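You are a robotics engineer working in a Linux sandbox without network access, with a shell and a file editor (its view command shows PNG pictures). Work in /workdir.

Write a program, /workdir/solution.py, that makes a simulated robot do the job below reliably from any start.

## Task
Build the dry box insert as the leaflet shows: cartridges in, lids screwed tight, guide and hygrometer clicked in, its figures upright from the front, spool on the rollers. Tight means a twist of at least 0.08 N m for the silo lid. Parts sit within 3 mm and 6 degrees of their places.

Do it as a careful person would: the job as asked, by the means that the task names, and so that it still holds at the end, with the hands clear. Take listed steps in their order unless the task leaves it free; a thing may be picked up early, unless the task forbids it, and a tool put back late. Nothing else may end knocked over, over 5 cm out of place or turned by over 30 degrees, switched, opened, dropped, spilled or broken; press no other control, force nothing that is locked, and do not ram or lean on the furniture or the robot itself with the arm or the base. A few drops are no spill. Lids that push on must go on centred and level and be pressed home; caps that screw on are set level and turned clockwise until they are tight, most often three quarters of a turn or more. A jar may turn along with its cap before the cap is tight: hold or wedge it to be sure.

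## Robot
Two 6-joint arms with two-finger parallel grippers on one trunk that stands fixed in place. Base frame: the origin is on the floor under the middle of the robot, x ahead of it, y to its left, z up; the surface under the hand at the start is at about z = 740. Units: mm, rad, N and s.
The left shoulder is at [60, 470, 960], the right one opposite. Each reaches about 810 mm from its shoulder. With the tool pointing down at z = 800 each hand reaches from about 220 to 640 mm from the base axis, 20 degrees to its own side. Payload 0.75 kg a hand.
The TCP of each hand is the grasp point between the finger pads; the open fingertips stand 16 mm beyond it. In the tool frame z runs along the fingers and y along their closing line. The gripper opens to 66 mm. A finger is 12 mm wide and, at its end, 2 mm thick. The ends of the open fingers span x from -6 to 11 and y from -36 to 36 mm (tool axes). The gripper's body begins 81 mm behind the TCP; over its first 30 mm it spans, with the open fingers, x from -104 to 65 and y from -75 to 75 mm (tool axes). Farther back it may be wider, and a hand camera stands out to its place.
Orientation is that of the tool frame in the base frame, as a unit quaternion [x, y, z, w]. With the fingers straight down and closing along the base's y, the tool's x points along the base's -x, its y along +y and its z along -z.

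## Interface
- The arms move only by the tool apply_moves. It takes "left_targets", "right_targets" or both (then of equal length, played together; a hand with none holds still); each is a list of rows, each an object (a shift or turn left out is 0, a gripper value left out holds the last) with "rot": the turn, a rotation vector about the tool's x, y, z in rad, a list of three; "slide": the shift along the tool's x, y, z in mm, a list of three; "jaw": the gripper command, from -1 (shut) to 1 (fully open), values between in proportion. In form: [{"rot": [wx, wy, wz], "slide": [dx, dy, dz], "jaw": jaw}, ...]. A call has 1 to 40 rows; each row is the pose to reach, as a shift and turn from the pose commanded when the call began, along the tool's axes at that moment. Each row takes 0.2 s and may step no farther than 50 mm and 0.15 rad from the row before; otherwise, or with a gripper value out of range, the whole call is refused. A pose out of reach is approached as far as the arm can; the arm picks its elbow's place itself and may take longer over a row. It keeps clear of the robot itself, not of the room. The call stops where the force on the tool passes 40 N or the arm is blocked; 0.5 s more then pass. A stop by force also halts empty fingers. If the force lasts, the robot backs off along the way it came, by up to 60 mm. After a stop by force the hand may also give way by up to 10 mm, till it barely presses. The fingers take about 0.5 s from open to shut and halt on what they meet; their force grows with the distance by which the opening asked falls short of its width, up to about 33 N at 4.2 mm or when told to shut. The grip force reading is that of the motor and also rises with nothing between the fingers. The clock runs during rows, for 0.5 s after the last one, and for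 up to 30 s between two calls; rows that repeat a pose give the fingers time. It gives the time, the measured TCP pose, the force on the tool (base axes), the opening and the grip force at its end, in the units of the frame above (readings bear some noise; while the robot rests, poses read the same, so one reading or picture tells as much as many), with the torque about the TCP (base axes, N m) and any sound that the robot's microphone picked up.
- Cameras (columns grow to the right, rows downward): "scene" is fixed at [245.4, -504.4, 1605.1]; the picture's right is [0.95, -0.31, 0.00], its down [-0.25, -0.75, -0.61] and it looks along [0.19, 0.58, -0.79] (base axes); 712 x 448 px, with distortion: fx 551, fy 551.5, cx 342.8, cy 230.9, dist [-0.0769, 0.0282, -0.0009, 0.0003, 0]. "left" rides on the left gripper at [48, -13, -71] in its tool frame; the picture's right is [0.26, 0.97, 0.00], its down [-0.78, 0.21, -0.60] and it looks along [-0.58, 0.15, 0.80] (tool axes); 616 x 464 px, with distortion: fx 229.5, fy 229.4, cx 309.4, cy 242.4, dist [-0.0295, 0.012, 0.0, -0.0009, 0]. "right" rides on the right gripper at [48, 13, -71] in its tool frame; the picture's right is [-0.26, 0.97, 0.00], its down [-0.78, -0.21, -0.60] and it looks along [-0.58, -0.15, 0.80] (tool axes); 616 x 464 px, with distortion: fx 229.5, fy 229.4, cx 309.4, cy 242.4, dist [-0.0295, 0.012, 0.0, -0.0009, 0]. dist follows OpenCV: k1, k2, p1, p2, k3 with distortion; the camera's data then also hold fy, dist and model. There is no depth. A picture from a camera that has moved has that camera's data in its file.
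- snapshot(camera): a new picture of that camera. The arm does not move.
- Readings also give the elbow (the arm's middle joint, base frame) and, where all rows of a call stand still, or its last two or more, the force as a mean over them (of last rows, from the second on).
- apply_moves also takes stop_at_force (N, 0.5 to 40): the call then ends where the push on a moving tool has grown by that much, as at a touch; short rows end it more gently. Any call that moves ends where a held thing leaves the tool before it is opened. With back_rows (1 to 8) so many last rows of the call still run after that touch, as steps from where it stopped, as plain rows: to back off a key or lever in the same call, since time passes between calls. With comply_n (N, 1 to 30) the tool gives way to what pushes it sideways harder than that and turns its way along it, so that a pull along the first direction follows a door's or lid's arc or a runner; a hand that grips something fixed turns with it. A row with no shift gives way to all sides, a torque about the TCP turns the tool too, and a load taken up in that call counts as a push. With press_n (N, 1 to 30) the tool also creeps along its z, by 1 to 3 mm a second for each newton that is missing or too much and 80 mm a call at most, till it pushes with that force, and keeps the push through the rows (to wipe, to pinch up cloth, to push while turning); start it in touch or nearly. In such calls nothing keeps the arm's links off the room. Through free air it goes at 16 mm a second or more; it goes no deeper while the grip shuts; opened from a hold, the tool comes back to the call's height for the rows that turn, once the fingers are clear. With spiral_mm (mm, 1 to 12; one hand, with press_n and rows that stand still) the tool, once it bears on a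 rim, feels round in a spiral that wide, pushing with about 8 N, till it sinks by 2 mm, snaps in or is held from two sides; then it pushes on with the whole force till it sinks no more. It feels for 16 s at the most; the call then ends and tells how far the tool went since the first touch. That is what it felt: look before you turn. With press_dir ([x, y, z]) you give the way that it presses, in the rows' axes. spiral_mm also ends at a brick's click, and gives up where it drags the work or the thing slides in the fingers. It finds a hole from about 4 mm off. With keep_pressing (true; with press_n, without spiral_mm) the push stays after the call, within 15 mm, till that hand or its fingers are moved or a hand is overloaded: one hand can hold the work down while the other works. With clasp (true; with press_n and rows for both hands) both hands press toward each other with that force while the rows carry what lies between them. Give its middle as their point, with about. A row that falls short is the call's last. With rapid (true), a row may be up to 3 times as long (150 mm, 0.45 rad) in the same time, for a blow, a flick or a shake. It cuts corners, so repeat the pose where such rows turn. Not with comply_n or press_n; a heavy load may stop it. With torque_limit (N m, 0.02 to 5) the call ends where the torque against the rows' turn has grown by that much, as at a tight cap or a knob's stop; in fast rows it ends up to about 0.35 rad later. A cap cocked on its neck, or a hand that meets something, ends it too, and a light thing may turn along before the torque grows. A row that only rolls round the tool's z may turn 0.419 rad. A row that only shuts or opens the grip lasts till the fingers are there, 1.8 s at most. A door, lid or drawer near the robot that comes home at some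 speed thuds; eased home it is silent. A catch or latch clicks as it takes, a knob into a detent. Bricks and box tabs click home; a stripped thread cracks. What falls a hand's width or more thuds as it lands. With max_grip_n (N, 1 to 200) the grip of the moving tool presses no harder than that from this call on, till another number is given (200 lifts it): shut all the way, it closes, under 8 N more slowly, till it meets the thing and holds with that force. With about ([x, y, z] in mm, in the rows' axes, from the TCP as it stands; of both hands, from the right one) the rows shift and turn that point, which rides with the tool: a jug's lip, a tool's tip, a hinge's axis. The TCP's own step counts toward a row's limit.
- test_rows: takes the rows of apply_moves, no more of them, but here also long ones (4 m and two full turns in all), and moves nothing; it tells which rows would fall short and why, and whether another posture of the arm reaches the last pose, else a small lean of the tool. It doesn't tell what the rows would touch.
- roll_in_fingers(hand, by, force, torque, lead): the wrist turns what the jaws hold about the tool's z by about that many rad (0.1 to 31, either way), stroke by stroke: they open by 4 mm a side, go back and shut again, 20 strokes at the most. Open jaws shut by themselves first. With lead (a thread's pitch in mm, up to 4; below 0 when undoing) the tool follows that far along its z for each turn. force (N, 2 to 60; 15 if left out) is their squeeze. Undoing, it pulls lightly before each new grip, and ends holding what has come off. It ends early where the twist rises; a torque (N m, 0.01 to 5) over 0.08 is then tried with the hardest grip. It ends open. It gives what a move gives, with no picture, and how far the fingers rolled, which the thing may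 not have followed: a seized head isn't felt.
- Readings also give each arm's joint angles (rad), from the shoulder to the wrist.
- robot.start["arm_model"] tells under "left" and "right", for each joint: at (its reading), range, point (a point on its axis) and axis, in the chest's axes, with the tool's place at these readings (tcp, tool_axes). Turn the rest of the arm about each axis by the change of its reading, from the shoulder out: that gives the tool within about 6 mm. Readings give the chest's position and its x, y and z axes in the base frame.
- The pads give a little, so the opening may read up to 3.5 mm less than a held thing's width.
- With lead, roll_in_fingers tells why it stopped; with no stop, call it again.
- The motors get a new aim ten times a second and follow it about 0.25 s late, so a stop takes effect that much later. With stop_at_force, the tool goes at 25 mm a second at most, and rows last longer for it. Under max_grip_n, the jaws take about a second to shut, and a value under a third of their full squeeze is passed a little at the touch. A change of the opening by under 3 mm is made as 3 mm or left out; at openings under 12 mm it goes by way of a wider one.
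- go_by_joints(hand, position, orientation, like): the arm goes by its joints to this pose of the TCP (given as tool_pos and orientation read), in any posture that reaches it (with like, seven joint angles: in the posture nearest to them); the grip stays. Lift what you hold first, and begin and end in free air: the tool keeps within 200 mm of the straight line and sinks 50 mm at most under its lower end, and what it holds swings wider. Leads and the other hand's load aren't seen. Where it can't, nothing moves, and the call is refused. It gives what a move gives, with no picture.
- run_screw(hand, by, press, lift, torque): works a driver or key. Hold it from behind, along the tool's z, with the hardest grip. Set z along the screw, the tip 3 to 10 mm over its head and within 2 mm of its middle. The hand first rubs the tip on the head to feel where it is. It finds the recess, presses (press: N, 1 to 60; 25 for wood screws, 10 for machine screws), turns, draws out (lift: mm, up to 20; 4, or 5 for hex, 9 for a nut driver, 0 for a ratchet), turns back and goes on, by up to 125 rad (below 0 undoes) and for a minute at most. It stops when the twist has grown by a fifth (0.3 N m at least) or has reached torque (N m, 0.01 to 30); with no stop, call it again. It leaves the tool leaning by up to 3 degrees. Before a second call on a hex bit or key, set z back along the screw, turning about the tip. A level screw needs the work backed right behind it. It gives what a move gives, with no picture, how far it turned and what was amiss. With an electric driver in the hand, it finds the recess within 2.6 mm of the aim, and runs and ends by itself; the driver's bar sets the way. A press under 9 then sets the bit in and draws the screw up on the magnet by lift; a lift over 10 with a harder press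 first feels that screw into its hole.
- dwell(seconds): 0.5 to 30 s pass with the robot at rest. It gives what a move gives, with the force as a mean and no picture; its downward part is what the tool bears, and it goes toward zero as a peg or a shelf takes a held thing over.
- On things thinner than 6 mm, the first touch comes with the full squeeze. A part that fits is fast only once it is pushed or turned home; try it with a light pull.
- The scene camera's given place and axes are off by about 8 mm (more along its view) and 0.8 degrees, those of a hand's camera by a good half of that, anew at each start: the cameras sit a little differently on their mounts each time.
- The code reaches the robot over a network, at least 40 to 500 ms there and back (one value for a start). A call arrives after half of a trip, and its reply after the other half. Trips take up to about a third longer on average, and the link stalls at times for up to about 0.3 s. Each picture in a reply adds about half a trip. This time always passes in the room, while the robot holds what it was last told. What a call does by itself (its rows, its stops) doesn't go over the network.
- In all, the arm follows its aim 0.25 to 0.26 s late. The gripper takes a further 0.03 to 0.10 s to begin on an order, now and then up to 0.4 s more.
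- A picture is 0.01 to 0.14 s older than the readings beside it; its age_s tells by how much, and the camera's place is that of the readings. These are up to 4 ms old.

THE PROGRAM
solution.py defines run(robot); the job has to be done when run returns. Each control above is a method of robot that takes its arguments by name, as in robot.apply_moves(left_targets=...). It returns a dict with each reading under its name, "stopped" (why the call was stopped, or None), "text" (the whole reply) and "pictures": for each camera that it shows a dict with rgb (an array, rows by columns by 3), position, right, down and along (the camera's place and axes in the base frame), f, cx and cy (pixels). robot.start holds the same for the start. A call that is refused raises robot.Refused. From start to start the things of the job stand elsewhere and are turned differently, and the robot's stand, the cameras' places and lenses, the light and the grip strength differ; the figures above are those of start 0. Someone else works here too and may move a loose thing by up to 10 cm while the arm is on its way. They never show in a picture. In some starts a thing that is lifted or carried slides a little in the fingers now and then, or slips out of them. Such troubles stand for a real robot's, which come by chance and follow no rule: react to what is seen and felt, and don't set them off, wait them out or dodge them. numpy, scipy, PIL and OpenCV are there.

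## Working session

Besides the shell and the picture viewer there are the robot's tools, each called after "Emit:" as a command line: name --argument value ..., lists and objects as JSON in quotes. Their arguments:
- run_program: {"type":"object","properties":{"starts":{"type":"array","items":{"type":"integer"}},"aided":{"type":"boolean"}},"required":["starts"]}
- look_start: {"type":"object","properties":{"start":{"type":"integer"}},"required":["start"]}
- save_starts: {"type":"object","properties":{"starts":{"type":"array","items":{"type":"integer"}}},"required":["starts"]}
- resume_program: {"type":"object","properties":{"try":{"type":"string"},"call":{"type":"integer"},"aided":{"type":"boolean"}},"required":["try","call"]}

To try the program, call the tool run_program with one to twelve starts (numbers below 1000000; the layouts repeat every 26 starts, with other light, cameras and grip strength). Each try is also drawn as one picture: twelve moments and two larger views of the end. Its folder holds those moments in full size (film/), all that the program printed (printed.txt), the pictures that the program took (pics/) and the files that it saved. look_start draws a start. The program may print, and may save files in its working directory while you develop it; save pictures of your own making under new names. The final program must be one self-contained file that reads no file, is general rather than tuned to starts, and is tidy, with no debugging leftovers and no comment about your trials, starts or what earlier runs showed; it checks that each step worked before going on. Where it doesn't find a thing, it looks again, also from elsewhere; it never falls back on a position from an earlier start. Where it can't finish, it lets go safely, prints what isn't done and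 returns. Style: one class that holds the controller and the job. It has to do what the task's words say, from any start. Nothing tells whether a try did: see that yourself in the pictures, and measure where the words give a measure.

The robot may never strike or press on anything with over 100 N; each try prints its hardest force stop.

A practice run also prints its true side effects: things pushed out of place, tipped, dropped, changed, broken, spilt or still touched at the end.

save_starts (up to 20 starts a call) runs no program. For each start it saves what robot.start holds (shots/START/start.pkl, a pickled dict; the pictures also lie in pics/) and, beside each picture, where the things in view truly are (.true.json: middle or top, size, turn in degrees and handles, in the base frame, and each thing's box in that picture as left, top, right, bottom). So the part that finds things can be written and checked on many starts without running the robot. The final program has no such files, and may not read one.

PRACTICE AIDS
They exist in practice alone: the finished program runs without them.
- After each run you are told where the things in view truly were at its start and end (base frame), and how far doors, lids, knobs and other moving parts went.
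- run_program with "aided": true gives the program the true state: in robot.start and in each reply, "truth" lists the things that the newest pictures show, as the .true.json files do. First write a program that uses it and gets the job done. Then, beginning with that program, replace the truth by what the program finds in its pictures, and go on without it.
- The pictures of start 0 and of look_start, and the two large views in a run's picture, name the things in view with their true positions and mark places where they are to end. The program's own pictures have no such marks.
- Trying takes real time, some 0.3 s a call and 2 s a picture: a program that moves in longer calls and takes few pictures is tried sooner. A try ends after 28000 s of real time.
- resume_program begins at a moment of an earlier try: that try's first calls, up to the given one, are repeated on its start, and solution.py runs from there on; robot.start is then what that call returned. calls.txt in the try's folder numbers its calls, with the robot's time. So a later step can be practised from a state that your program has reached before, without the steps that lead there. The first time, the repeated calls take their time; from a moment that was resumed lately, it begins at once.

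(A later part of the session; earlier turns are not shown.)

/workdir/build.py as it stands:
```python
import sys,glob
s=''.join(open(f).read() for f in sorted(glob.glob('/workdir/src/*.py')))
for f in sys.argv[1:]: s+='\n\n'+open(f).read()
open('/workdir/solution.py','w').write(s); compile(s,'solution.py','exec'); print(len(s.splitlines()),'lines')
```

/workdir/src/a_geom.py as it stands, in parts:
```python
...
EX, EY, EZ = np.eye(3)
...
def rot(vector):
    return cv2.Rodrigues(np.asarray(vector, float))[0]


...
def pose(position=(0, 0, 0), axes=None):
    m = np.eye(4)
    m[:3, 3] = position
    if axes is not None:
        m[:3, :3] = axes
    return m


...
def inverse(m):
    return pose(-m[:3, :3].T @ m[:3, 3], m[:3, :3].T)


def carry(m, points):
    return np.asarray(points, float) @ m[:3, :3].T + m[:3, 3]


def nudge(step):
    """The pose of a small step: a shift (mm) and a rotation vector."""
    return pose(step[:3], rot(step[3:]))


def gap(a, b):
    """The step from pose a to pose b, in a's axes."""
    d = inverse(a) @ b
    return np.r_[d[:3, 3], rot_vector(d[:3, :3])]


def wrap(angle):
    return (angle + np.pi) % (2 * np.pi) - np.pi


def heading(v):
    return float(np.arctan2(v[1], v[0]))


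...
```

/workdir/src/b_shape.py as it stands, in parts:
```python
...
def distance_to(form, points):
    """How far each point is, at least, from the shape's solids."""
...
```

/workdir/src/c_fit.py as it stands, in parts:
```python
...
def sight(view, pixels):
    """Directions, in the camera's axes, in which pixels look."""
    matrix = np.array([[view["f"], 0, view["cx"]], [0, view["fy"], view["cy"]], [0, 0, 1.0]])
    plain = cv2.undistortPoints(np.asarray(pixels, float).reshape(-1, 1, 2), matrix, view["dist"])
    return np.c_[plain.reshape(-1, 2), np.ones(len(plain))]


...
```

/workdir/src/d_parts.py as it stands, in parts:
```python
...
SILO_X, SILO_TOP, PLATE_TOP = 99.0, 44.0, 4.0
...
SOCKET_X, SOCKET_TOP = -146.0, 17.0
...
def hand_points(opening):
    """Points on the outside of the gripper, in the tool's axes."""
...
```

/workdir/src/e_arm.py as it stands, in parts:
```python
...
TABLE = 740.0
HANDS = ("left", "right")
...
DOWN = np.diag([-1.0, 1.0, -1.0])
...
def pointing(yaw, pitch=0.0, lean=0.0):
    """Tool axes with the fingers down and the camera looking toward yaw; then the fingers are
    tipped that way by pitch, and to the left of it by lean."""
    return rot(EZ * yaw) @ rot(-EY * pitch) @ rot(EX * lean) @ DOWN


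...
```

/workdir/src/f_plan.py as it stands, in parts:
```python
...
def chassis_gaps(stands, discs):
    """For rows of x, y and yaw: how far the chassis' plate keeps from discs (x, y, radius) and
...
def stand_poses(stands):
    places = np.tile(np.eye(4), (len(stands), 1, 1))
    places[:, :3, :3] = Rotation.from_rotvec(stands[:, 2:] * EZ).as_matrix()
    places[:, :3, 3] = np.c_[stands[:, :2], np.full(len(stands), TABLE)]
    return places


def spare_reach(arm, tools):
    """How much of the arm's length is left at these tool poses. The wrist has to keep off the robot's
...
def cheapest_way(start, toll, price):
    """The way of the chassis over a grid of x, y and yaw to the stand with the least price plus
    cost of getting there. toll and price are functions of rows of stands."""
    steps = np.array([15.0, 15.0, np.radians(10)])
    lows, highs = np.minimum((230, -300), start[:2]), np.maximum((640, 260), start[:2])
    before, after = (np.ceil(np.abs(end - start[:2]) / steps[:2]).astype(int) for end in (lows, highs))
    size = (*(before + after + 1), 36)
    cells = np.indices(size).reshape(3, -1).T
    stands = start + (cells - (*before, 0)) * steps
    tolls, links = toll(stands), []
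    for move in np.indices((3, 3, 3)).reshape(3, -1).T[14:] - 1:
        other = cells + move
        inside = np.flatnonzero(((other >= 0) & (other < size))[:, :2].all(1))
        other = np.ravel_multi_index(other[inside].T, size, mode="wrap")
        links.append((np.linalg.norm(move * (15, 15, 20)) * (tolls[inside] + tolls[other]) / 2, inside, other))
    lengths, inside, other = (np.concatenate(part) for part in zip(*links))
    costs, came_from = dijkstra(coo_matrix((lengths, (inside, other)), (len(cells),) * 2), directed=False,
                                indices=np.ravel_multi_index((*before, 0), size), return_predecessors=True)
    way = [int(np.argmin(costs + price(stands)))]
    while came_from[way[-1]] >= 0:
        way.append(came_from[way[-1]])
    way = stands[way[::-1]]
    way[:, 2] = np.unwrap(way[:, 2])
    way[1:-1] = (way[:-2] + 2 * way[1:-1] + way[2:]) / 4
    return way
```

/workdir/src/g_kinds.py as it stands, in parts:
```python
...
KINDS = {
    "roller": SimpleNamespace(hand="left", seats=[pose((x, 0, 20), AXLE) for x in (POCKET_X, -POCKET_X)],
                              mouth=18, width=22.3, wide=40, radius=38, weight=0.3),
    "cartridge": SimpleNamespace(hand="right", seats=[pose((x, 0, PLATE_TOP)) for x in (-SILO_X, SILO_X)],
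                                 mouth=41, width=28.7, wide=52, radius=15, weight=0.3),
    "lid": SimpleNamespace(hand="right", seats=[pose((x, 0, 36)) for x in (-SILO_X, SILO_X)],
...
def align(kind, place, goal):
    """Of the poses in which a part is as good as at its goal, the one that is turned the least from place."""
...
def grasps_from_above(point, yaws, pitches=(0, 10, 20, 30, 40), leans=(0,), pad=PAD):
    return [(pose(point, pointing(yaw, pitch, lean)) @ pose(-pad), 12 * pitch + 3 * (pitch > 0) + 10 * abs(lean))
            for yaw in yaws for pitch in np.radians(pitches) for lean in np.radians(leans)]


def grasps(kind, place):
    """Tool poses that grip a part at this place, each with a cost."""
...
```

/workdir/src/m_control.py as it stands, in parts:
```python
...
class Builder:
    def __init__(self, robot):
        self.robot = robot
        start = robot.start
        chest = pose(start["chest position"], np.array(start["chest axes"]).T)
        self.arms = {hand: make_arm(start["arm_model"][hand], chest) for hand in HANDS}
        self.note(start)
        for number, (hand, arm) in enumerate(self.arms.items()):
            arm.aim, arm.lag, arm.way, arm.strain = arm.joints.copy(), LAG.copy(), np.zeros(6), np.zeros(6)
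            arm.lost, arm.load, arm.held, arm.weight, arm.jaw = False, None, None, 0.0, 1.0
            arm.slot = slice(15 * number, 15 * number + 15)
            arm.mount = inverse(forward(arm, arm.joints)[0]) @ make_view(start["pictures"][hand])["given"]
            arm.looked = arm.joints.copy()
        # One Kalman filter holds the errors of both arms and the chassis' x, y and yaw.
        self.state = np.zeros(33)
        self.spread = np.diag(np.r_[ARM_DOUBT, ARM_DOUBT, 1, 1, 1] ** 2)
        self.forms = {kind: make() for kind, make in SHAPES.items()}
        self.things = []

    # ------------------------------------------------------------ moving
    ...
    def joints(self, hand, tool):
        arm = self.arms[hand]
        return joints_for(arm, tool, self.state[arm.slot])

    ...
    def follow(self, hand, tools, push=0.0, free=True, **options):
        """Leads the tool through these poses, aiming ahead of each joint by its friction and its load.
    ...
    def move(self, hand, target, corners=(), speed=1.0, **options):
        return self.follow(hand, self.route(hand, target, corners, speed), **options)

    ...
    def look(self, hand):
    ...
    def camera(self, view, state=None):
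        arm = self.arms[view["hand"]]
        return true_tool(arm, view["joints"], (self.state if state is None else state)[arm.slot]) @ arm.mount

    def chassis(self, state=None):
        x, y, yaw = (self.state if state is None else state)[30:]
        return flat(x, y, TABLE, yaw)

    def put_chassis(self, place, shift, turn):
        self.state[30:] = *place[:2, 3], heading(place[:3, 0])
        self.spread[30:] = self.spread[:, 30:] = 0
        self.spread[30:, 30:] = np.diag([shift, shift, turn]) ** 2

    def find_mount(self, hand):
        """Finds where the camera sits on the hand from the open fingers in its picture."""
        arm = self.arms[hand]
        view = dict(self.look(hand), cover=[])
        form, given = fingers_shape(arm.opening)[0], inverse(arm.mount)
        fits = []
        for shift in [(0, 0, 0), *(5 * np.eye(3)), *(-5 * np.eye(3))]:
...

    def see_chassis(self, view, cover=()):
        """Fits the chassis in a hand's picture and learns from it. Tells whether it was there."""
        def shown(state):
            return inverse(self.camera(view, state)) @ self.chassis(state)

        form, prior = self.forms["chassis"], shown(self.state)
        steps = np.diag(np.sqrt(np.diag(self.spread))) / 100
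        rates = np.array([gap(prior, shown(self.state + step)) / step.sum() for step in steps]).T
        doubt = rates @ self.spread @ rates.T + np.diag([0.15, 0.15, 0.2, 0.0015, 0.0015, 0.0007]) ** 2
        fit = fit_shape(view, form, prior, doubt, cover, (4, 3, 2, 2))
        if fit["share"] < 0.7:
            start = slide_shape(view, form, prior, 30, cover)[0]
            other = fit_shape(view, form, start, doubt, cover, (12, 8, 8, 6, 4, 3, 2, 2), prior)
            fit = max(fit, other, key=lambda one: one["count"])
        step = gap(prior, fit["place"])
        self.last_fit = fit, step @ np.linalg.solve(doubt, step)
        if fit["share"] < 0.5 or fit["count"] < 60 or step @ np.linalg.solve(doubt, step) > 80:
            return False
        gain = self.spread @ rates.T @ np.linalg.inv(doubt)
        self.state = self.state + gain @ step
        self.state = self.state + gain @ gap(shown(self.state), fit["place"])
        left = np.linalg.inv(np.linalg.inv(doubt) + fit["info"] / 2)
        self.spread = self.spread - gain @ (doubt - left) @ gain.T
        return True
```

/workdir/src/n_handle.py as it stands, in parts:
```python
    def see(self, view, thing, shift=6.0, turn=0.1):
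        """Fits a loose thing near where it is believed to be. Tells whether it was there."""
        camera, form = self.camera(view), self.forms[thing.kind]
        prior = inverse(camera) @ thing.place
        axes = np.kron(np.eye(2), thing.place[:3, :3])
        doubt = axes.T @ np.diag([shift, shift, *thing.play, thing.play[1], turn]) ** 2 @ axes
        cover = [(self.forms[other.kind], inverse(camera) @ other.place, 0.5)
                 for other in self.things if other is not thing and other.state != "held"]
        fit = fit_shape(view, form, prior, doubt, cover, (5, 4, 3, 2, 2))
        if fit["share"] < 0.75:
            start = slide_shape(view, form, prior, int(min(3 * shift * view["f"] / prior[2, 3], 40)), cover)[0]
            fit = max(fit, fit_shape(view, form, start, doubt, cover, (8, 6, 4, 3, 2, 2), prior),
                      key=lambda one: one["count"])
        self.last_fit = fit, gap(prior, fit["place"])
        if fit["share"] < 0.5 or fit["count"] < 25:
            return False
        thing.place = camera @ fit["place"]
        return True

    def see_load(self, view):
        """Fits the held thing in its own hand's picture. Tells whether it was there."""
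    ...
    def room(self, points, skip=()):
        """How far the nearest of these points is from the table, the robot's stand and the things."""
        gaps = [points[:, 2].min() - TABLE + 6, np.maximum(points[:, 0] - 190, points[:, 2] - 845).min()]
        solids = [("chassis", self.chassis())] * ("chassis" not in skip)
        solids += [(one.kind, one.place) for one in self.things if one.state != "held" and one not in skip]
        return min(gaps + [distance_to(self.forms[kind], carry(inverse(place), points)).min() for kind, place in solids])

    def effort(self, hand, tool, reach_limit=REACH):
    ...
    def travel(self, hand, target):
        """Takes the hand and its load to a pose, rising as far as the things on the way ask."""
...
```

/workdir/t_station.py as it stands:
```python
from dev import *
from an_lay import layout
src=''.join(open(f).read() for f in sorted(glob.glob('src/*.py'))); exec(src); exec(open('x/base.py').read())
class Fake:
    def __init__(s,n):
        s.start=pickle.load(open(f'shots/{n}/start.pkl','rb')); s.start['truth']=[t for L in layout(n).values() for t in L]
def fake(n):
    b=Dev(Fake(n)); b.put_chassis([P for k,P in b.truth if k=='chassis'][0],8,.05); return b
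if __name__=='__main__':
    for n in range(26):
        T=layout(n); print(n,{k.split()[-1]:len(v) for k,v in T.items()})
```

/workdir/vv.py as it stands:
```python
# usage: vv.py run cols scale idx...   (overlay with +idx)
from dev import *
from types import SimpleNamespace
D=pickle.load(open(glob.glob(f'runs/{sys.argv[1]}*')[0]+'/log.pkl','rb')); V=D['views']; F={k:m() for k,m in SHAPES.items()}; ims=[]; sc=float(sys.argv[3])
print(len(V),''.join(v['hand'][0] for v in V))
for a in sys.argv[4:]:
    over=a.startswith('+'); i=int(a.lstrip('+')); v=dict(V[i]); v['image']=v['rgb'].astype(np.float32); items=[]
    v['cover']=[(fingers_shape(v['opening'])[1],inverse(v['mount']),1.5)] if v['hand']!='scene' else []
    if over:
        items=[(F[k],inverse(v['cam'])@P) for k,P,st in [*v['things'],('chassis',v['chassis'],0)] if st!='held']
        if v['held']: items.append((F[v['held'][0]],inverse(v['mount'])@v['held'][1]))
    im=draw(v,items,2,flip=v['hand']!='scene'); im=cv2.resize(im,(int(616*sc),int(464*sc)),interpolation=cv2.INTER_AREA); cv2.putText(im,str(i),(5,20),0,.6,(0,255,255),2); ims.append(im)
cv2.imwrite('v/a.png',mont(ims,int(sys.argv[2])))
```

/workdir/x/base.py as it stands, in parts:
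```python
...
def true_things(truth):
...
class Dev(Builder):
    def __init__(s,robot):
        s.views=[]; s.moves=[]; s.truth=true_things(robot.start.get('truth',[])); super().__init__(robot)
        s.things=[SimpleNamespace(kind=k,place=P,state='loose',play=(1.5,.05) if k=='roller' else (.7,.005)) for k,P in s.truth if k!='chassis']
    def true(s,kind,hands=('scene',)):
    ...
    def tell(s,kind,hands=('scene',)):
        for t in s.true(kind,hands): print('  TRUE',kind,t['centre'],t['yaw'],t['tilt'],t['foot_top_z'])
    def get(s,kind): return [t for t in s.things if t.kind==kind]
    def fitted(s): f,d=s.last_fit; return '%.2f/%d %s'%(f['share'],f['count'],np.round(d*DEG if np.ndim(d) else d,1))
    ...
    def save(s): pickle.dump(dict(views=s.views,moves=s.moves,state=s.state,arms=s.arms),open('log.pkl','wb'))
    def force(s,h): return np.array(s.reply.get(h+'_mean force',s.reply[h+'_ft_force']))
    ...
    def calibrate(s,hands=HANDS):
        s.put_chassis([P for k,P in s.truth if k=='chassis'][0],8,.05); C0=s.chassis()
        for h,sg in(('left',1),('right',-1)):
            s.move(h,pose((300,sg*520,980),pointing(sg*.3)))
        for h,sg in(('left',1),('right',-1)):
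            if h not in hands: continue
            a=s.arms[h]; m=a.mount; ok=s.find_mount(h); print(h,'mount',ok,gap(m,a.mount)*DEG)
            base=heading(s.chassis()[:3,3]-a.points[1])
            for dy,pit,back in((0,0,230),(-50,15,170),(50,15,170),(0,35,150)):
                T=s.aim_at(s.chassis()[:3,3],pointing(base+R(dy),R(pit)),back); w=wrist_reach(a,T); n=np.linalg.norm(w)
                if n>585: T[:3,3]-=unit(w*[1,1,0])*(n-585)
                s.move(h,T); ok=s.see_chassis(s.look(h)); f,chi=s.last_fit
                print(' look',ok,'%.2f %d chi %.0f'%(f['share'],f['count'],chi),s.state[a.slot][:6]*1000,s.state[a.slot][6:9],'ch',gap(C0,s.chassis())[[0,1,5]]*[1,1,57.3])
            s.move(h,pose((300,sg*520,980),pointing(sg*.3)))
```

```bash
cd /workdir; python3 - <<'EOF'
import re
p='src/f_plan.py'; s=open(p).read()
s=s.replace("way = [int(np.argmin(costs + price(stands)))]","way = [int(np.argmin(costs + 200 * (costs > 0) + price(stands)))]")
open(p,'w').write(s)
p='src/g_kinds.py'; s=open(p).read()
s+='''

def landings(kind, held, goal):
    """Tool poses that bring a part, held like this, to its goal."""
    places = [tool @ held for tool, _ in grasps(kind, goal)]
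    aligned = [align(kind, place, goal) for place in places]
    likeness = np.array([np.trace(a[:3, :3].T @ b[:3, :3]) for a, b in zip(places, aligned)])
    return [place @ inverse(held) for place, like in zip(aligned, likeness) if like > likeness.max() - 0.01]
'''
open(p,'w').write(s)
p='src/m_control.py'; s=open(p).read()
s=s.replace('''        self.things = []
''','''        self.things, self.holders = [], []
        self.steps = [(kind, seat) for kind, spec in KINDS.items() for seat in spec.seats]
''')
s=s.replace('''        self.spread[30:, 30:] = np.diag([shift, shift, turn]) ** 2
''','''        self.spread[30:, 30:] = np.diag([shift, shift, turn]) ** 2
        self.place_seated()

    def place_seated(self):
        for thing in self.things:
            if thing.state == "seated":
                thing.place = self.chassis() @ thing.seat
''')
s=s.replace('''    def see_chassis(self, view, cover=()):''','''    def cover(self, view, but=None):
        """The things that may hide something in a picture."""
        arm, back = self.arms[view["hand"]], inverse(self.camera(view))
        places = [(one, inverse(arm.mount) @ arm.held if one is arm.load else back @ one.place)
                  for one in self.things if one is not but and (one.state != "held" or one is arm.load)]
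        return [(self.forms[one.kind], place, 1.0) for one, place in places]

    def see_chassis(self, view):''')
s=s.replace('''        form, prior = self.forms["chassis"], shown(self.state)
''','''        form, prior, cover = self.forms["chassis"], shown(self.state), self.cover(view)
''')
s=s.replace('''        self.spread = self.spread - gain @ (doubt - left) @ gain.T
''','''        self.spread = self.spread - gain @ (doubt - left) @ gain.T
        self.place_seated()
''')
open(p,'w').write(s)
p='src/n_handle.py'; s=open(p).read()
s=s.replace('''        cover = [(self.forms[other.kind], inverse(camera) @ other.place, 0.5)
                 for other in self.things if other is not thing and other.state != "held"]
''','''        cover = self.cover(view, thing) + [(self.forms["chassis"], inverse(camera) @ self.chassis(), 0.5)]
''')
open(p,'w').write(s)
EOF
cat > src/o_stand.py <<'EOF'

    def park(self, hand):
        side = 1 if hand == "left" else -1
        place = pose((300, 520 * side, 980), pointing(0.3 * side))
        if np.linalg.norm(self.tool(hand)[:3, 3] - place[:3, 3]) > 50:
            self.travel(hand, place)

    def use(self, hand):
        """Gets the other hand out of the way."""
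        self.park(HANDS[hand == "left"])
        return self.arms[hand]

    # ------------------------------------------------------------ standing the chassis within reach

    def discs(self, skip=None):
        return self.holders + [(*one.place[:2, 3], KINDS[one.kind].radius)
                               for one in self.things if one.state == "loose" and one is not skip]

    def seat_tools(self, kind, seat):
        """Tool poses in the chassis' axes from which a step can be done, each with a cost."""
        if kind == "spool":
            spool = self.loose("spool")[0]
            grasp = self.choose_grasp("left", spool)
            if grasp is not None:
                return [(tool, 0) for tool in landings(kind, inverse(grasp) @ spool.place, seat)]
        return grasps(kind, seat)[:None if KINDS[kind].hand == "left" else 1]

    def plan_way(self):
        """The way to a stand at which the next step can be done, and as many after it as may be."""
        discs = self.discs()

        def toll(stands):
            places = stand_poses(stands)
            spare = np.max([spare_reach(arm, places @ pose((x, 0, 30), DOWN))
                            for arm in self.arms.values() for x in (-SILO_X, SILO_X)], 0)
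            return 1 + np.maximum(25 - chassis_gaps(stands, discs), 0) ** 2 / 30 + np.maximum(-spare, 0) / 20

        def price(stands):
            places = stand_poses(stands)
            spare = np.array([np.max([spare_reach(self.arms[KINDS[kind].hand], places @ tool) - 3 * cost
                                      for tool, cost in self.seat_tools(kind, seat)], 0) for kind, seat in self.steps])
            doable = np.cumprod(spare > 2, 0)
            return (1e5 * (1 - doable[0]) + 1500 * (1 - doable[-1]) + 300 * (1 - doable).sum(0)
                    + (doable * np.maximum(22 - spare, 0) ** 2).sum(0) / 3
                    + 5 * np.maximum(22 - chassis_gaps(stands, discs), 0) ** 2)

        return cheapest_way(self.state[30:], toll, price)

    def choose_handle(self, way):
        """The hand and the grip, on a bare silo or the guide's socket, that get farthest along a way."""
        taken = [(one.kind, one.seat[0, 3]) for one in self.things if one.state == "seated"]
        grips = [(*grasp, 37) for x in (-SILO_X, SILO_X) if ("lid", x) not in taken
                 for grasp in grasps_from_above((x, 0, 36), np.radians(np.arange(0, 360, 15)))]
        if ("guide", SOCKET_X) not in taken:
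            grips += [(tool, cost + 3, 27) for tool, cost in grasps_from_above((SOCKET_X, 0, 15), (0, np.pi))]
        places, options = stand_poses(way), []
        for hand, arm in self.arms.items():
            for grip, cost, width in grips:
                count = np.argmin(np.r_[spare_reach(arm, places @ grip) > 0, False])
                options.append((cost + 0.02 * grip[:2, 3] @ -grip[:2, 0], count, hand, grip, width))
        best, choice = -np.inf, None
        seated = [one for one in self.things if one.state == "seated"]
        for cost, count, hand, grip, width in sorted(options, key=lambda one: one[0] - 10 * one[1]):
            if count < 2 or 10 * count - cost < best:
                break
            points, tools, efforts = hand_points(width + 20), places @ grip, []
            if self.room(carry(tools[0], points), ["chassis"]) < 2:
                continue
            for before, tool in zip([tools[0], *tools], tools[:count]):
                effort = self.effort(hand, tool)
                if (effort == np.inf or np.abs(self.joints(hand, tool) - self.joints(hand, before)).max() > 1
                        or self.room(carry(tool, points), ["chassis", *seated]) < 6):
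                    break
                efforts.append(effort)
            if len(efforts) > 1 and 10 * len(efforts) - cost - max(efforts) > best:
                best, choice = 10 * len(efforts) - cost - max(efforts), (hand, grip, width, places[:len(efforts)])
        return choice

    def drag(self, hand, grip, width, places):
        arm = self.use(hand)
        self.travel(hand, self.chassis() @ grip @ pose((0, 0, -90)))
        self.grip(hand, width + 20)
        for back in (35, 0):
            if not self.see_chassis(self.look(hand)):
                return
            self.move(hand, self.chassis() @ grip @ pose((0, 0, -back)), speed=0.6)
        if abs(self.grip(hand, 0) - width) < 5:
            hold = inverse(self.chassis()) @ self.tool(hand)
            halves = [a @ nudge(gap(a, b) * share) for a, b in zip(places, places[1:]) for share in (0.5, 1)]
            self.follow(hand, [pose(EZ) @ place @ grip for place in halves], free=False)
            self.put_chassis(self.tool(hand) @ inverse(hold), 4, 0.04)
        self.grip(hand, width + 20)
        self.move(hand, self.tool(hand) @ pose((0, 0, -90)))
        self.see_chassis(self.look(hand))

    def stand_chassis(self):
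        for _ in range(6):
            way = self.plan_way()
            choice = self.choose_handle(way) if len(way) > 1 else None
            if choice is None:
                return
            self.drag(*choice)
EOF
cat > src/p_pick.py <<'EOF'

    # ------------------------------------------------------------ taking and setting down

    def loose(self, kind):
        return [one for one in self.things if one.kind == kind and one.state == "loose"]

    def choose_landing(self, hand, thing, held, goal):
        """The cost and the pose of the easiest tool pose that brings a held thing to its goal."""
        spec, options = KINDS[thing.kind], [(np.inf, None)]
        points = hand_points(spec.width + 10)
        for tool in landings(thing.kind, held, goal):
            cost = self.effort(hand, tool) + 0.03 * (self.chassis() - tool)[:3, 3] @ tool[:3, 0]
            if cost < min(one[0] for one in options):
                room = self.room(carry(tool, points), [thing])
                options.append((cost + 0.3 * max(6 - room, 0) ** 2 if room > -2 else np.inf, tool))
        return min(options, key=lambda one: one[0])

    def choose_grasp(self, hand, thing, goal=None):
        """The easiest tool pose that grips a thing; with a goal, one in which it can be taken there."""
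        best, choice, points = np.inf, None, hand_points(KINDS[thing.kind].wide)
        for cost, tool in sorted(((cost + self.effort(hand, tool), tool) for tool, cost in grasps(thing.kind, thing.place)),
                                 key=lambda one: one[0]):
            if cost - 5 >= best:
                break
            room = self.room(np.vstack([carry(tool @ pose((0, 0, -back)), points) for back in (0, 15, 40)]), [thing])
            cost += 0.15 * max(12 - room, 0) ** 2 if room > 0 else np.inf
            if goal is not None and cost - 5 < best:
                cost += self.choose_landing(hand, thing, inverse(tool) @ thing.place, goal)[0]
            if cost < best:
                best, choice = cost, tool
        return choice

    def over(self, hand, kind, held, goal):
        """The tool pose nearest to the present one at which a part, held like this, is at its goal."""
        return align(kind, self.tool(hand) @ held, goal) @ inverse(held)

    def pick(self, hand, thing, grasp):
        """Looks again on the way to a grasp, grips and lifts. Tells whether the thing came along."""
        arm, spec, held = self.use(hand), KINDS[thing.kind], inverse(grasp) @ thing.place
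        self.travel(hand, grasp @ pose((0, 0, -85)))
        self.grip(hand, spec.wide)
        for back in (40, 0):
            if not self.see(self.look(hand), thing):
                return False
            self.move(hand, self.over(hand, thing.kind, held, thing.place) @ pose((0, 0, -back)), speed=0.6)
        self.see(self.look(hand), thing, 2.0, 0.03)
        if abs(self.grip(hand, 0) - spec.width) > 5:
            self.grip(hand, spec.wide)
            self.move(hand, self.tool(hand) @ pose((0, 0, -85)))
            return False
        arm.load, arm.held, arm.weight, thing.state = thing, inverse(self.tool(hand)) @ thing.place, spec.weight, "held"
        arm.held[1, 3] = held[1, 3]
        self.move(hand, pose(30 * EZ) @ self.tool(hand), speed=0.6)
        return True

    def let_go(self, hand, back=70):
        arm = self.arms[hand]
        thing = arm.load
        thing.place, thing.state = self.tool(hand) @ arm.held, "loose"
        arm.load, arm.weight = None, 0.0
        self.grip(hand, KINDS[thing.kind].width + 12)
        self.move(hand, self.tool(hand) @ pose((0, 0, -back)), speed=0.7)

    def set_down(self, hand, goal):
        arm = self.arms[hand]
        tool = self.choose_landing(hand, arm.load, arm.held, goal)[1]
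        self.travel(hand, pose(25 * EZ) @ tool)
        self.see_load(self.look(hand))
        self.move(hand, self.over(hand, arm.load.kind, arm.held, goal), speed=0.5, push=4.0)
        self.let_go(hand)

    def free_spot(self, hand, thing):
        """A place on the table near a thing where the hand can take it from straight above."""
        spots = np.stack(np.meshgrid(np.arange(260, 640, 15.0), np.arange(-600, 600, 15.0)), -1).reshape(-1, 2)
        gaps = np.min([np.hypot(*(spots - (x, y)).T) - radius for x, y, radius in self.discs(thing)]
                      + [distance_to(self.forms["chassis"], carry(inverse(self.chassis()), np.c_[spots, 0 * spots[:, 0] + TABLE]))], 0)
        reach = np.hypot(*(spots - self.arms[hand].points[1, :2]).T)
        cost = (np.hypot(*(spots - thing.place[:2, 3]).T) + 20 * np.maximum(85 - gaps, 0)
                + 20 * np.maximum(np.abs(reach - 480) - 50, 0))
        turn = wrap(heading(spots[cost.argmin()] - self.arms[hand].points[1, :2])
                    - heading(thing.place[:3, 3] - self.arms[hand].points[1]))
        return pose((*spots[cost.argmin()], thing.place[2, 3]), rot(EZ * turn) @ thing.place[:3, :3])

    def miss(self, hand, seat):
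        """From the held thing to its seat, in the base's axes."""
        return (self.chassis() @ seat - self.tool(hand) @ self.arms[hand].held)[:3, 3]

    def hover(self, hand, seat):
        """Brings the held thing just over the mouth of its seat, by sight."""
        arm = self.arms[hand]
        kind = arm.load.kind
        mouth = KINDS[kind].mouth
        self.travel(hand, pose((mouth + 35) * EZ) @ self.choose_landing(hand, arm.load, arm.held, self.chassis() @ seat)[1])
        for height in (mouth + 8, None):
            view = self.look(hand)
            ok = self.see_load(view)
            print('   load', ok, self.fitted(), end=' ')
            ok = self.see_chassis(view)
            print('chassis', ok, self.fitted(), 'miss', self.miss(hand, seat))
            if height:
                self.move(hand, self.over(hand, kind, arm.held, pose(height * EZ) @ self.chassis() @ seat), speed=0.5)
EOF
cat > t_plan.py <<'EOF'
from t_station import *
import time
for n in [int(a) for a in sys.argv[1:]] or range(26):
    b=fake(n); b.holders=[(*t.place[:2,3],48) for t in b.things if t.kind in('roller','guide')]; t0=time.time(); out='%d from %s'%(n,np.round(b.state[30:]*[1,1,57.3]))
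    while b.steps:
        for _ in range(6):
            way=b.plan_way()
            if len(way)<2: break
            c=b.choose_handle(way)
            if c is None: out+=' NOHANDLE'; break
            g=min(chassis_gaps(way[:len(c[3])],b.discs()))
            b.put_chassis(c[3][-1],1,1); out+=' | %s x%.0f p%.0f %d/%d gap %.0f ->%s'%(c[0][0],c[1][0,3],np.degrees(np.arccos(-c[1][2,2])),len(c[3]),len(way),g,np.round(b.state[30:]*[1,1,57.3]))
        while b.steps:
            kind,seat=b.steps[0]; h=KINDS[kind].hand
            if max(spare_reach(b.arms[h],b.chassis()@t)-3*c for t,c in b.seat_tools(kind,seat))<0: out+=' AGAIN'; break
            b.steps.pop(0); opts=[(b.choose_grasp(h,t,b.chassis()@seat),t) for t in b.loose(kind)]; good=[o for o in opts if o[0] is not None]
            t=(good or opts)[0][1]
            if good: g=good[0][0]; out+=' %s%.0f'%(kind[0],np.degrees(np.arccos(-g[2,2])))
            else: out+=' %s:%s'%(kind[0],'stage' if b.choose_grasp(h,t) is not None else 'NONE')
            t.state='seated'; t.seat=seat; b.place_seated()
        if len(out)>700: break
    print(out,'%.0fs'%(time.time()-t0),flush=True)
EOF
python3 t_plan.py 0 1 2
```

```text
Traceback (most recent call last):
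  File "/workdir/t_plan.py", line 16, in <module>
    b.steps.pop(0); opts=[(b.choose_grasp(h,t,b.chassis()@seat),t) for t in b.loose(kind)]; good=[o for o in opts if o[0] is not None]
                           ~~~~~~~~~~~~~~^^^^^^^^^^^^^^^^^^^^^^
  File "<string>", line 1066, in choose_grasp
  File "<string>", line 909, in room
ValueError: The truth value of an array with more than one element is ambiguous. Use a.any() or a.all()
```

```bash
cd /workdir; python3 - <<'EOF'
def sub(p,*pairs):
    s=open(p).read()
    for a,b in pairs:
        assert a in s,(p,a); s=s.replace(a,b)
    open(p,'w').write(s)
sub('src/m_control.py',('''        self.things, self.holders = [], []
''','''        self.body = SimpleNamespace(kind="chassis", place=np.eye(4), state="seated", seat=np.eye(4))
        self.things, self.holders = [self.body], []
'''),('self.cover(view)\n','self.cover(view, self.body)\n'))
sub('src/n_handle.py',(''' + [(self.forms["chassis"], inverse(camera) @ self.chassis(), 0.5)]''',''),
('''        solids = [("chassis", self.chassis())] * ("chassis" not in skip)
        solids += [(one.kind, one.place) for one in self.things if one.state != "held" and one not in skip]
        return min(gaps + [distance_to(self.forms[kind], carry(inverse(place), points)).min() for kind, place in solids])
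''','''        return min(gaps + [distance_to(self.forms[one.kind], carry(inverse(one.place), points)).min()
                           for one in self.things if one.state != "held" and all(one is not other for other in skip)])
'''))
sub('src/o_stand.py',('["chassis"]','[self.body]'),('["chassis", *seated]','seated'))
sub('x/base.py',("s.things=[Simple","s.things+=[Simple"),("*v['things'],('chassis',v['chassis'],0)","*v['things']")) if False else sub('x/base.py',("s.things=[Simple","s.things+=[Simple"))
sub('vv.py',("[*v['things'],('chassis',v['chassis'],0)]","v['things']"))
EOF
cat > ed.py <<'EOF'
def sub(p,*pairs):
    s=open(p).read()
    for a,b in pairs:
        assert s.count(a)>=1,(p,a); s=s.replace(a,b)
    open(p,'w').write(s)
EOF
(python3 t_plan.py 0 1 2 3 4 5 6 7 8 9 10 11 12 > v/p1.txt &  python3 t_plan.py 13 14 15 16 17 18 19 20 21 22 23 24 25 > v/p2.txt; wait); cat v/p1.txt v/p2.txt
```

```text
0 from [361. -43. 171.] | r x96 p0 16/16 gap 29 ->[376. -13. -39.] r20 r0 c40 c0 l0 l10 h20 g10 s90 7s
1 from [475.  -5.  22.] | r x-96 p0 7/7 gap 41 ->[385. -20. -38.] r20 r0 c0 c0 l0 l0 h40 g10 s90 8s
2 from [ 461. -123.  -96.] | r x96 p0 7/7 gap 25 ->[371. -33. -36.] r20 r0 c10 c0 l20 l0 h20 g10 s:stage 7s
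3 from [551. -17. 169.] | r x98 p10 17/17 gap 7 ->[371. -32. -41.] r20 r0 c10 c0 l10 l0 h30 g10 s90 8s
4 from [ 437.   72. -159.] | r x96 p0 13/13 gap 19 ->[362.  -3. -39.] r20 r0 c20 c0 l10 l0 h20 g10 s90 8s
5 from [ 443. -133.  170.] | r x96 p0 16/16 gap 26 ->[368. -28. -40.] r20 r0 c0 c0 l0 l10 h30 g10 s90 9s
6 from [ 497.  -25. -129.] | r x96 p0 10/10 gap 34 ->[377. -25. -39.] r20 r0 c0 c0 l0 l0 h40 g10 s90 8s
7 from [396.  27. -30.] | l x-96 p0 4/4 gap 29 ->[381. -18. -30.] r20 r0 c0 c0 l0 l20 h30 g10 s90 8s
8 from [545. -10.  16.] | r x-96 p0 12/12 gap 32 ->[380. -25. -34.] r20 r0 c0 c0 l0 l0 h20 g10 s90 9s
9 from [394.  -8. -99.] | l x-96 p0 7/7 gap 36 ->[379. -23. -39.] r20 r0 c0 c0 l10 l30 h40 g10 s90 7s
10 from [550.  -8.  -8.] | l x-143 p0 12/12 gap 24 ->[385. -23. -38.] r20 r0 c0 c0 l10 l20 h0 g10 s90 8s
11 from [ 524.   -2. -167.] | r x96 p0 21/21 gap 19 ->[359.  -2. -47.] r20 r0 c0 c0 l0 l0 h30 g10 AGAIN NOHANDLE AGAIN NOHANDLE AGAIN NOHANDLE AGAIN NOHANDLE AGAIN NOHANDLE AGAIN NOHANDLE AGAIN NOHANDLE AGAIN NOHANDLE AGAIN NOHANDLE AGAIN NOHANDLE AGAIN NOHANDLE AGAIN NOHANDLE AGAIN NOHANDLE AGAIN NOHANDLE AGAIN NOHANDLE AGAIN NOHANDLE AGAIN NOHANDLE AGAIN NOHANDLE AGAIN NOHANDLE AGAIN NOHANDLE AGAIN NOHANDLE AGAIN NOHANDLE AGAIN NOHANDLE AGAIN NOHANDLE AGAIN NOHANDLE AGAIN NOHANDLE AGAIN NOHANDLE AGAIN NOHANDLE AGAIN NOHANDLE AGAIN NOHANDLE AGAIN NOHANDLE AGAIN NOHANDLE AGAIN NOHANDLE AGAIN NOHANDLE AGAIN NOHANDLE AGAIN NOHANDLE AGAIN NOHANDLE AGAIN NOHANDLE AGAIN NOHANDLE AGAIN NOHANDLE AGAIN 17s
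12 from [516. -82. 176.] | r x96 p0 17/17 gap 23 ->[381. -22. -34.] r20 r0 c0 c0 l0 l0 h20 g10 s90 9s
13 from [ 406.   78. -166.] | l x-96 p0 14/14 gap 14 ->[361. -42. -36.] r20 r0 c10 c0 l20 l0 h20 g10 s90 9s
14 from [507.  58.  71.] | r x-97 p10 12/12 gap 30 ->[372. -32. -39.] r20 r0 c0 c0 l0 l0 h30 g10 s90 8s
15 from [512. -58. 166.] | r x96 p0 17/17 gap 26 ->[377. -28. -34.] r20 r0 c0 c0 l0 l0 h30 g10 s90 9s
16 from [ 508. -167.  180.] | r x96 p0 19/19 gap 23 ->[374. -32. -40.] r20 r0 c0 c0 l0 l0 h30 g10 s90 8s
17 from [553.  27.  26.] | r x-97 p10 12/12 gap 23 ->[388. -18. -34.] r20 r0 c0 c0 l10 l0 h40 g10 s90 9s
18 from [549.  30. -33.] | l x-96 p0 13/13 gap 10 ->[384. -15. -33.] r20 r0 c0 c0 l0 l0 h30 g10 s90 8s
19 from [563. -49. -19.] | r x-98 p10 13/13 gap 29 ->[383. -19. -39.] r20 r0 c0 c0 l0 l0 h30 g10 s90 9s
20 from [556. -34. -16.] | l x-143 p0 12/12 gap 36 ->[391. -19. -36.] r20 r0 c0 c0 l0 l0 h20 g10 s90 8s
21 from [369. -32.  19.] | r x-96 p0 7/7 gap 11 ->[384. -17. -31.] r20 r0 c20 c0 l0 l0 h30 g10 s:stage 7s
22 from [428. -94. -99.] | r x96 p0 7/7 gap 25 ->[368. -34. -39.] r20 r0 c0 c0 l0 l0 h10 g10 s90 8s
23 from [ 520.   25. -179.] | r x98 p10 15/15 gap 27 ->[370. -20. -39.] r20 r0 c10 c0 l0 l0 h20 g10 s90 8s
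24 from [413.  33. 147.] | r x100 p30 15/19 gap 40 ->[398.  18. -73.] | l x-96 p0 5/5 gap 27 ->[383. -12. -33.] r18 r10 c0 c0 l10 l0 h30 g10 s90 9s
25 from [528.  17.   6.] | l x-98 p10 11/11 gap 22 ->[378. -13. -24.] r20 r0 c0 c0 l10 l0 h30 g10 s90 9s
```

```bash
cd /workdir; python3 - <<'EOF'
from ed import sub
sub('x/base.py',("    def get(s,kind)","""    def rel(s,kind):
        tr=true_things(s.robot.snapshot(camera='scene')['truth']); C=[P for k,P in tr if k=='chassis']
        for k,P in tr:
            if k==kind and C and np.linalg.norm((P-C[0])[:2,3])<200: Q=inverse(C[0])@P; print('  REL',k,Q[:3,3],'z',Q[:3,2]*10,'x',Q[:3,0]*10)
    def get(s,kind)"""),
("        s.put_chassis([P for k,P in s.truth if k=='chassis'][0],8,.05); C0=s.chassis()","        s.put_chassis([P for k,P in s.truth if k=='chassis'][0],8,.05); C0=s.chassis(); s.holders=[(*t.place[:2,3],48) for t in s.things if t.kind in('roller','guide')]"))
EOF
cat > x/e4.py <<'EOF'
def run(robot):
    b=Dev(robot); b.calibrate()
    try:
        b.stand_chassis(); print('chassis',b.state[30:]*[1,1,57.3]); b.tell('chassis')
        for kind,seat in list(b.steps)[:4]:
            h=KINDS[kind].hand; a=b.use(h); spec=KINDS[kind]
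            opts=[(b.choose_grasp(h,t,b.chassis()@seat),t) for t in b.loose(kind)]
            g,t=max([o for o in opts if o[0] is not None],key=lambda o:-o[0][2,2])
            ok=b.pick(h,t,g); print(kind,'picked',ok,a.opening,b.fitted(),'view',len(b.views))
            if not ok: break
            b.hover(h,seat)
            for z in (spec.mouth-7,3,-3):
                b.move(h,b.over(h,kind,a.held,pose(z*EZ)@b.chassis()@seat),speed=.5,free=False); print('  z',z,'miss',b.miss(h,seat),'F',b.force(h),b.reply['text'][-100:] if 'sound' in b.reply['text'] else '')
                if b.miss(h,seat)[2]<-z-4: break
            b.let_go(h); t.state='seated'; t.seat=seat; b.place_seated(); b.steps.pop(0)
            v=b.look(h); b.see_chassis(v); t.play=(5,.1); ok=b.see(v,t); print('  seen',ok,b.fitted(),(inverse(b.chassis())@t.place)[:3,3]); b.place_seated()
        b.park('right'); b.rel('roller'); b.rel('cartridge')
    finally: b.save()
EOF
python3 build.py x/base.py x/e4.py
```

```text
1218 lines
```

Emit:
run_program --starts '[1,6]' --aided true

```text
start 1: the program ran to its end; ended at 153 s after 79 calls; force stops 0; side effects: none; picture: runs/012_start1/film.png
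truly, at the start (base frame, mm): insert chassis middle [468.0, -37.0, 762.0], turned 22.0 degrees; spool roller middle [516.0, 236.0, 760.0], turned 26.0 degrees; spool roller middle [540.0, 186.0, 760.0], turned 26.0 degrees; desiccant cartridge middle [500.0, -205.0, 767.0], turned -91.0 degrees; desiccant cartridge middle [525.0, -304.0, 767.0], turned -123.0 degrees; sample spool middle [673.0, 336.0, 815.0], turned -94.0 degrees; silo lid middle [561.0, -199.0, 754.0], turned 100.0 degrees; silo lid middle [600.0, -334.0, 754.0], turned 61.0 degrees; hygrometer middle [715.0, -229.0, 750.0], turned -83.0 degrees; filament guide middle [494.0, 283.0, 785.0], turned -64.0 degrees; roller rest middle [519.0, 230.0, 750.0], turned -64.0 degrees
truly, at the end (base frame, mm): insert chassis middle [357.0, -31.0, 762.0], turned -37.0 degrees; spool roller middle [356.0, 4.0, 762.0], turned -127.0 degrees; spool roller middle [420.0, -45.0, 762.0], turned 53.0 degrees; desiccant cartridge middle [500.0, -205.0, 767.0], turned -91.0 degrees; desiccant cartridge middle [525.0, -304.0, 767.0], turned -123.0 degrees; sample spool middle [673.0, 336.0, 815.0], turned -94.0 degrees; silo lid middle [561.0, -199.0, 754.0], turned 100.0 degrees; silo lid middle [600.0, -334.0, 754.0], turned 61.0 degrees; hygrometer middle [715.0, -229.0, 750.0], turned -83.0 degrees; filament guide middle [494.0, 283.0, 785.0], turned -64.0 degrees; roller rest middle [519.0, 230.0, 750.0], turned -64.0 degrees
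left mount True [ 0.6  1.9  2.1 -0.1  0.1  0. ]
 look True 0.72 570 chi 1 [-4.4 -2.9 -0.6 -2.4  6.6 18.3] [ 0.  -0.   0.6] ch [-0.3  0.9 -1.6]
 look True 0.70 414 chi 1 [-2.6 -2.2  0.6 -0.5  6.4 39.9] [ 0.  -0.   1.1] ch [-0.6  1.  -0.5]
 look True 0.75 427 chi 2 [-1.   0.7 -0.9 -1.2  3.2 44.4] [-0.  -0.   1.9] ch [ 0.   0.1 -0.4]
 look True 0.63 384 chi 1 [-0.6 -2.2  5.3 -1.2  0.  49. ] [ 0.  -0.   2.1] ch [-0.2  0.5 -0.2]
right mount True [ 0.2 -3.9  9.8 -0.1  0.1 -0.1]
 look True 0.70 519 chi 3 [-12.9  -3.9   2.2  23.9  28.8   4.1] [ 0.1 -0.   1.7] ch [-2.1  0.  -0.4]
 look True 0.68 507 chi 2 [-11.6  -3.1  -0.5  22.2  30.    4.5] [0.2 0.1 1.8] ch [-2.5 -0.2 -0.4]
 look True 0.78 546 chi 4 [-11.7  -1.5  -2.   21.1  31.5   2.4] [0.1 0.1 1.6] ch [-2.2 -0.1 -0.3]
 look True 0.65 425 chi 9 [-8.2 -2.6 -2.7 17.6 33.5  9. ] [ 0.1 -0.1  0.8] ch [-2.8 -0.1 -0.5]
chassis [384.  -21.1 -37.6]
  TRUE chassis [356.0, -30.0, 762.0] -37.0 0 [740.0, 785.0]
roller picked True 20.3 0.75/133 [-0.4 -0.4  0.1  0.1 -0.5 -0. ] view 16
   load True 0.68/90 [ 0.2  0.4 -0.2 -0.3  0.3  0. ] chassis True 0.72/254 1.0 miss [  1.1   2.4 -54.9]
   load True 0.74/98 [ 0.1  0.   0.   0.  -0.  -0. ] chassis True 0.77/212 0.2 miss [  2.4   1.7 -29.9]
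  z 11 miss [ 0.7 -1.2 -8.1] F [-8.6 12.4  0.8] 
  z 3 miss [-1.7  2.  -7.2] F [-5.2  7.2  2.8] 
  seen True 0.92/131 [ 1.5  0.2  0.2 -0.3 -0.8  0. ] [40.2  0.2 21.5]
roller picked True 20.5 0.69/123 [-0.2 -0.4  0.   0.3 -0.2 -0. ] view 22
   load True 0.72/96 [-0.6  0.1  0.2 -0.2 -0.2 -0. ] chassis True 0.62/224 1.2 miss [ -1.5  -0.5 -56.1]
   load True 0.77/102 [ 0.   0.   0.  -0.1 -0.   0. ] chassis True 0.60/193 2.0 miss [ -1.7  -0.7 -27.8]
  z 11 miss [  0.2  -0.7 -11.8] F [-0.6  1.4  2.2] 
  z 3 miss [-0.4  0.9 -4.3] F [-3.6  5.3  1.9] 
  z -3 miss [-0.7  0.9 -1.6] F [-4.3  5.9  7.1] 
  seen True 0.95/130 [ 1.3 -0.4 -0.3 -0.1  0.5 -0. ] [-40.4  -0.3  21.3]
cartridge picked False 52.4 0.46/39 [ 1.7 -3.5  0.5 -0.2 -0.   0.8] view 26
  REL roller [-40.4   0.4  22. ] z [ -0. -10.   0.] x [ -0.  -0. -10.]
  REL roller [40.2 -0.3 22. ] z [ 0. 10.  0.] x [  0.   0. -10.]

start 6: the program ran to its end; ended at 261 s after 116 calls; force stops 0; side effects: none; picture: runs/012_start6/film.png
truly, at the start (base frame, mm): insert chassis middle [488.0, 6.0, 762.0], turned -129.0 degrees; spool roller middle [556.0, 322.0, 760.0], turned 24.0 degrees; spool roller middle [579.0, 272.0, 760.0], turned 24.0 degrees; desiccant cartridge middle [450.0, -218.0, 767.0], turned -89.0 degrees; desiccant cartridge middle [506.0, -298.0, 767.0], turned -88.0 degrees; sample spool middle [717.0, 240.0, 815.0], turned -83.0 degrees; silo lid middle [533.0, -194.0, 754.0], turned -62.0 degrees; silo lid middle [583.0, -292.0, 754.0], turned -80.0 degrees; hygrometer middle [688.0, -233.0, 750.0], turned -79.0 degrees; filament guide middle [535.0, 370.0, 785.0], turned -66.0 degrees; roller rest middle [559.0, 317.0, 750.0], turned -66.0 degrees
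truly, at the end (base frame, mm): insert chassis middle [350.0, -34.0, 762.0], turned -40.0 degrees; spool roller middle [351.0, 1.0, 762.0], turned -130.0 degrees; spool roller middle [413.0, -51.0, 762.0], turned 50.0 degrees; desiccant cartridge middle [306.0, 39.0, 772.0], turned -134.0 degrees; desiccant cartridge middle [457.0, -89.0, 772.0], turned 17.0 degrees; sample spool middle [717.0, 240.0, 815.0], turned -83.0 degrees; silo lid middle [533.0, -194.0, 754.0], turned -62.0 degrees; silo lid middle [583.0, -292.0, 754.0], turned -80.0 degrees; hygrometer middle [688.0, -233.0, 750.0], turned -79.0 degrees; filament guide middle [535.0, 369.0, 785.0], turned -66.0 degrees; roller rest middle [559.0, 317.0, 750.0], turned -65.0 degrees
1 -0.3  0.7] ch [-3.3  2.2  0.5]
 look True 0.63 386 chi 5 [ -5.4  -6.6   5.5  20.5 -20.1  73.6] [-0.1 -0.6  0.7] ch [-2.7  1.8  0.4]
chassis [383.7 -24.6 -39.9]
  TRUE chassis [350.0, -34.0, 762.0] -40.0 0 [740.0, 785.0]
roller picked True 19.2 0.69/102 [-1.4 -0.4  0.3  0.   0.2 -0. ] view 16
   load True 0.74/69 [ 1.3 -0.4  0.1 -0.3  0.1  0. ] chassis True 0.84/136 2.6 miss [ -0.8  -0.3 -55.5]
   load True 0.75/70 [-0. -0. -0. -0.  0.  0.] chassis True 0.86/124 5.0 miss [ -0.2   0.2 -27.3]
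  z 11 miss [  0.2  -0.  -11.3] F [-0.9  2.6  2.9] 
  z 3 miss [-0.6  1.4 -6.1] F [-4.9  9.3  3.8] 
  z -3 miss [-0.9  1.5 -1.7] F [0.2 0.3 8.5] 
  seen True 0.89/117 [ 1.   0.8 -0.7  0.  -0.  -0. ] [40.8 -0.7 21. ]
roller picked True 20.7 0.70/124 [-0.5  0.1 -0.2 -0.1 -0.1 -0. ] view 22
   load True 0.74/98 [-0.7  0.2  0.1 -0.2 -0.1 -0. ] chassis True 0.62/224 1.3 miss [ -1.8   0.4 -55.9]
   load True 0.83/111 [ 0.   0.   0.  -0.  -0.1 -0. ] chassis True 0.54/176 1.2 miss [ -1.2  -0.3 -27.7]
  z 11 miss [ -0.8  -0.1 -12.6] F [-1.3  1.   1.8] 
  z 3 miss [-0.7  0.7 -6.3] F [ 0.8 -1.   3.1] 
  z -3 miss [-0.5  0.6 -1.4] F [-0.5  0.6  7.4] 
  seen True 0.79/136 [ 0.9 -0.4 -0.8 -0.1  0.3 -0. ] [-40.4  -0.8  20.9]
cartridge picked True 28.5 0.66/56 [-0.5  0.2  0.2  0.   0.  -0. ] view 28
   load True 0.81/52 [ 0.5 -0.6  1.6  0.9  0.3 -0. ] chassis True 0.72/277 2.1 miss [  1.6   1.  -74.6]
   load True 0.83/59 [ 0.2 -0.   1.3  1.5 -0.6 -0.1] chassis True 0.68/238 0.6 miss [ -0.    2.  -47.5]
  z 34 miss [  0.9  -0.3 -34.4] F [ 4.4  9.7 -1.1] 
  z 3 miss [ 1.2 -1.  -5.1] F [-0.4  0.9  5.5] 
  z -3 miss [ 0.9 -1.6 -4.7] F [ 0.6  2.1 16.2] 
  seen True 0.72/31 [-1.1  0.2  4.8  0.2 -0.7 -0. ] [-100.1    0.2    8.8]
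cartridge picked True 28.3 0.81/70 [ 0.3 -0.3  0.5  0.1 -0.1  0. ] view 34
   load True 0.69/46 [ 0.1 -0.3  1.2  0.8  0.3 -0. ] chassis True 0.67/124 0.5 miss [ -1.    2.  -75.4]
   load True 0.79/56 [ 0.1 -0.1  1.2  0.6 -0.5 -0. ] chassis False 0.46/79 0.1 miss [ -0.2   0.3 -49.9]
  z 34 miss [ -2.1  -0.4 -35.8] F [-2.3 -2.8  2.4] 
  z 3 miss [-1.1  0.7 -4.7] F [-3.8 -3.4  4.2] 
  z -3 miss [-1.4  0.4 -4.7] F [-2.3 -2.9 12.7] 
  seen True 0.72/31 [ 0.1 -1.5  4.1 -0.6  0.6 -0.1] [99.1 -1.5  8.1]
  REL roller [-40.2   0.5  22. ] z [ -0. -10.   0.] x [ -0.  -0. -10.]
  REL roller [40.7  0.5 22. ] z [ 0. 10.  0.] x [  0.   0. -10.]
  REL cartridge [-99.1   0.6   5. ] z [ 0.  0. 10.] x [ -0.7 -10.    0. ]
  REL cartridge [98.8 -0.4  5. ] z [ 0.  0. 10.] x [5.4 8.4 0. ]
```

```bash
cd /workdir; python3 vv.py 012_start1 2 1.0 +24 +25 +16 +17
```

```text
26 lllllrrrrrrrrllllllllllllr
```

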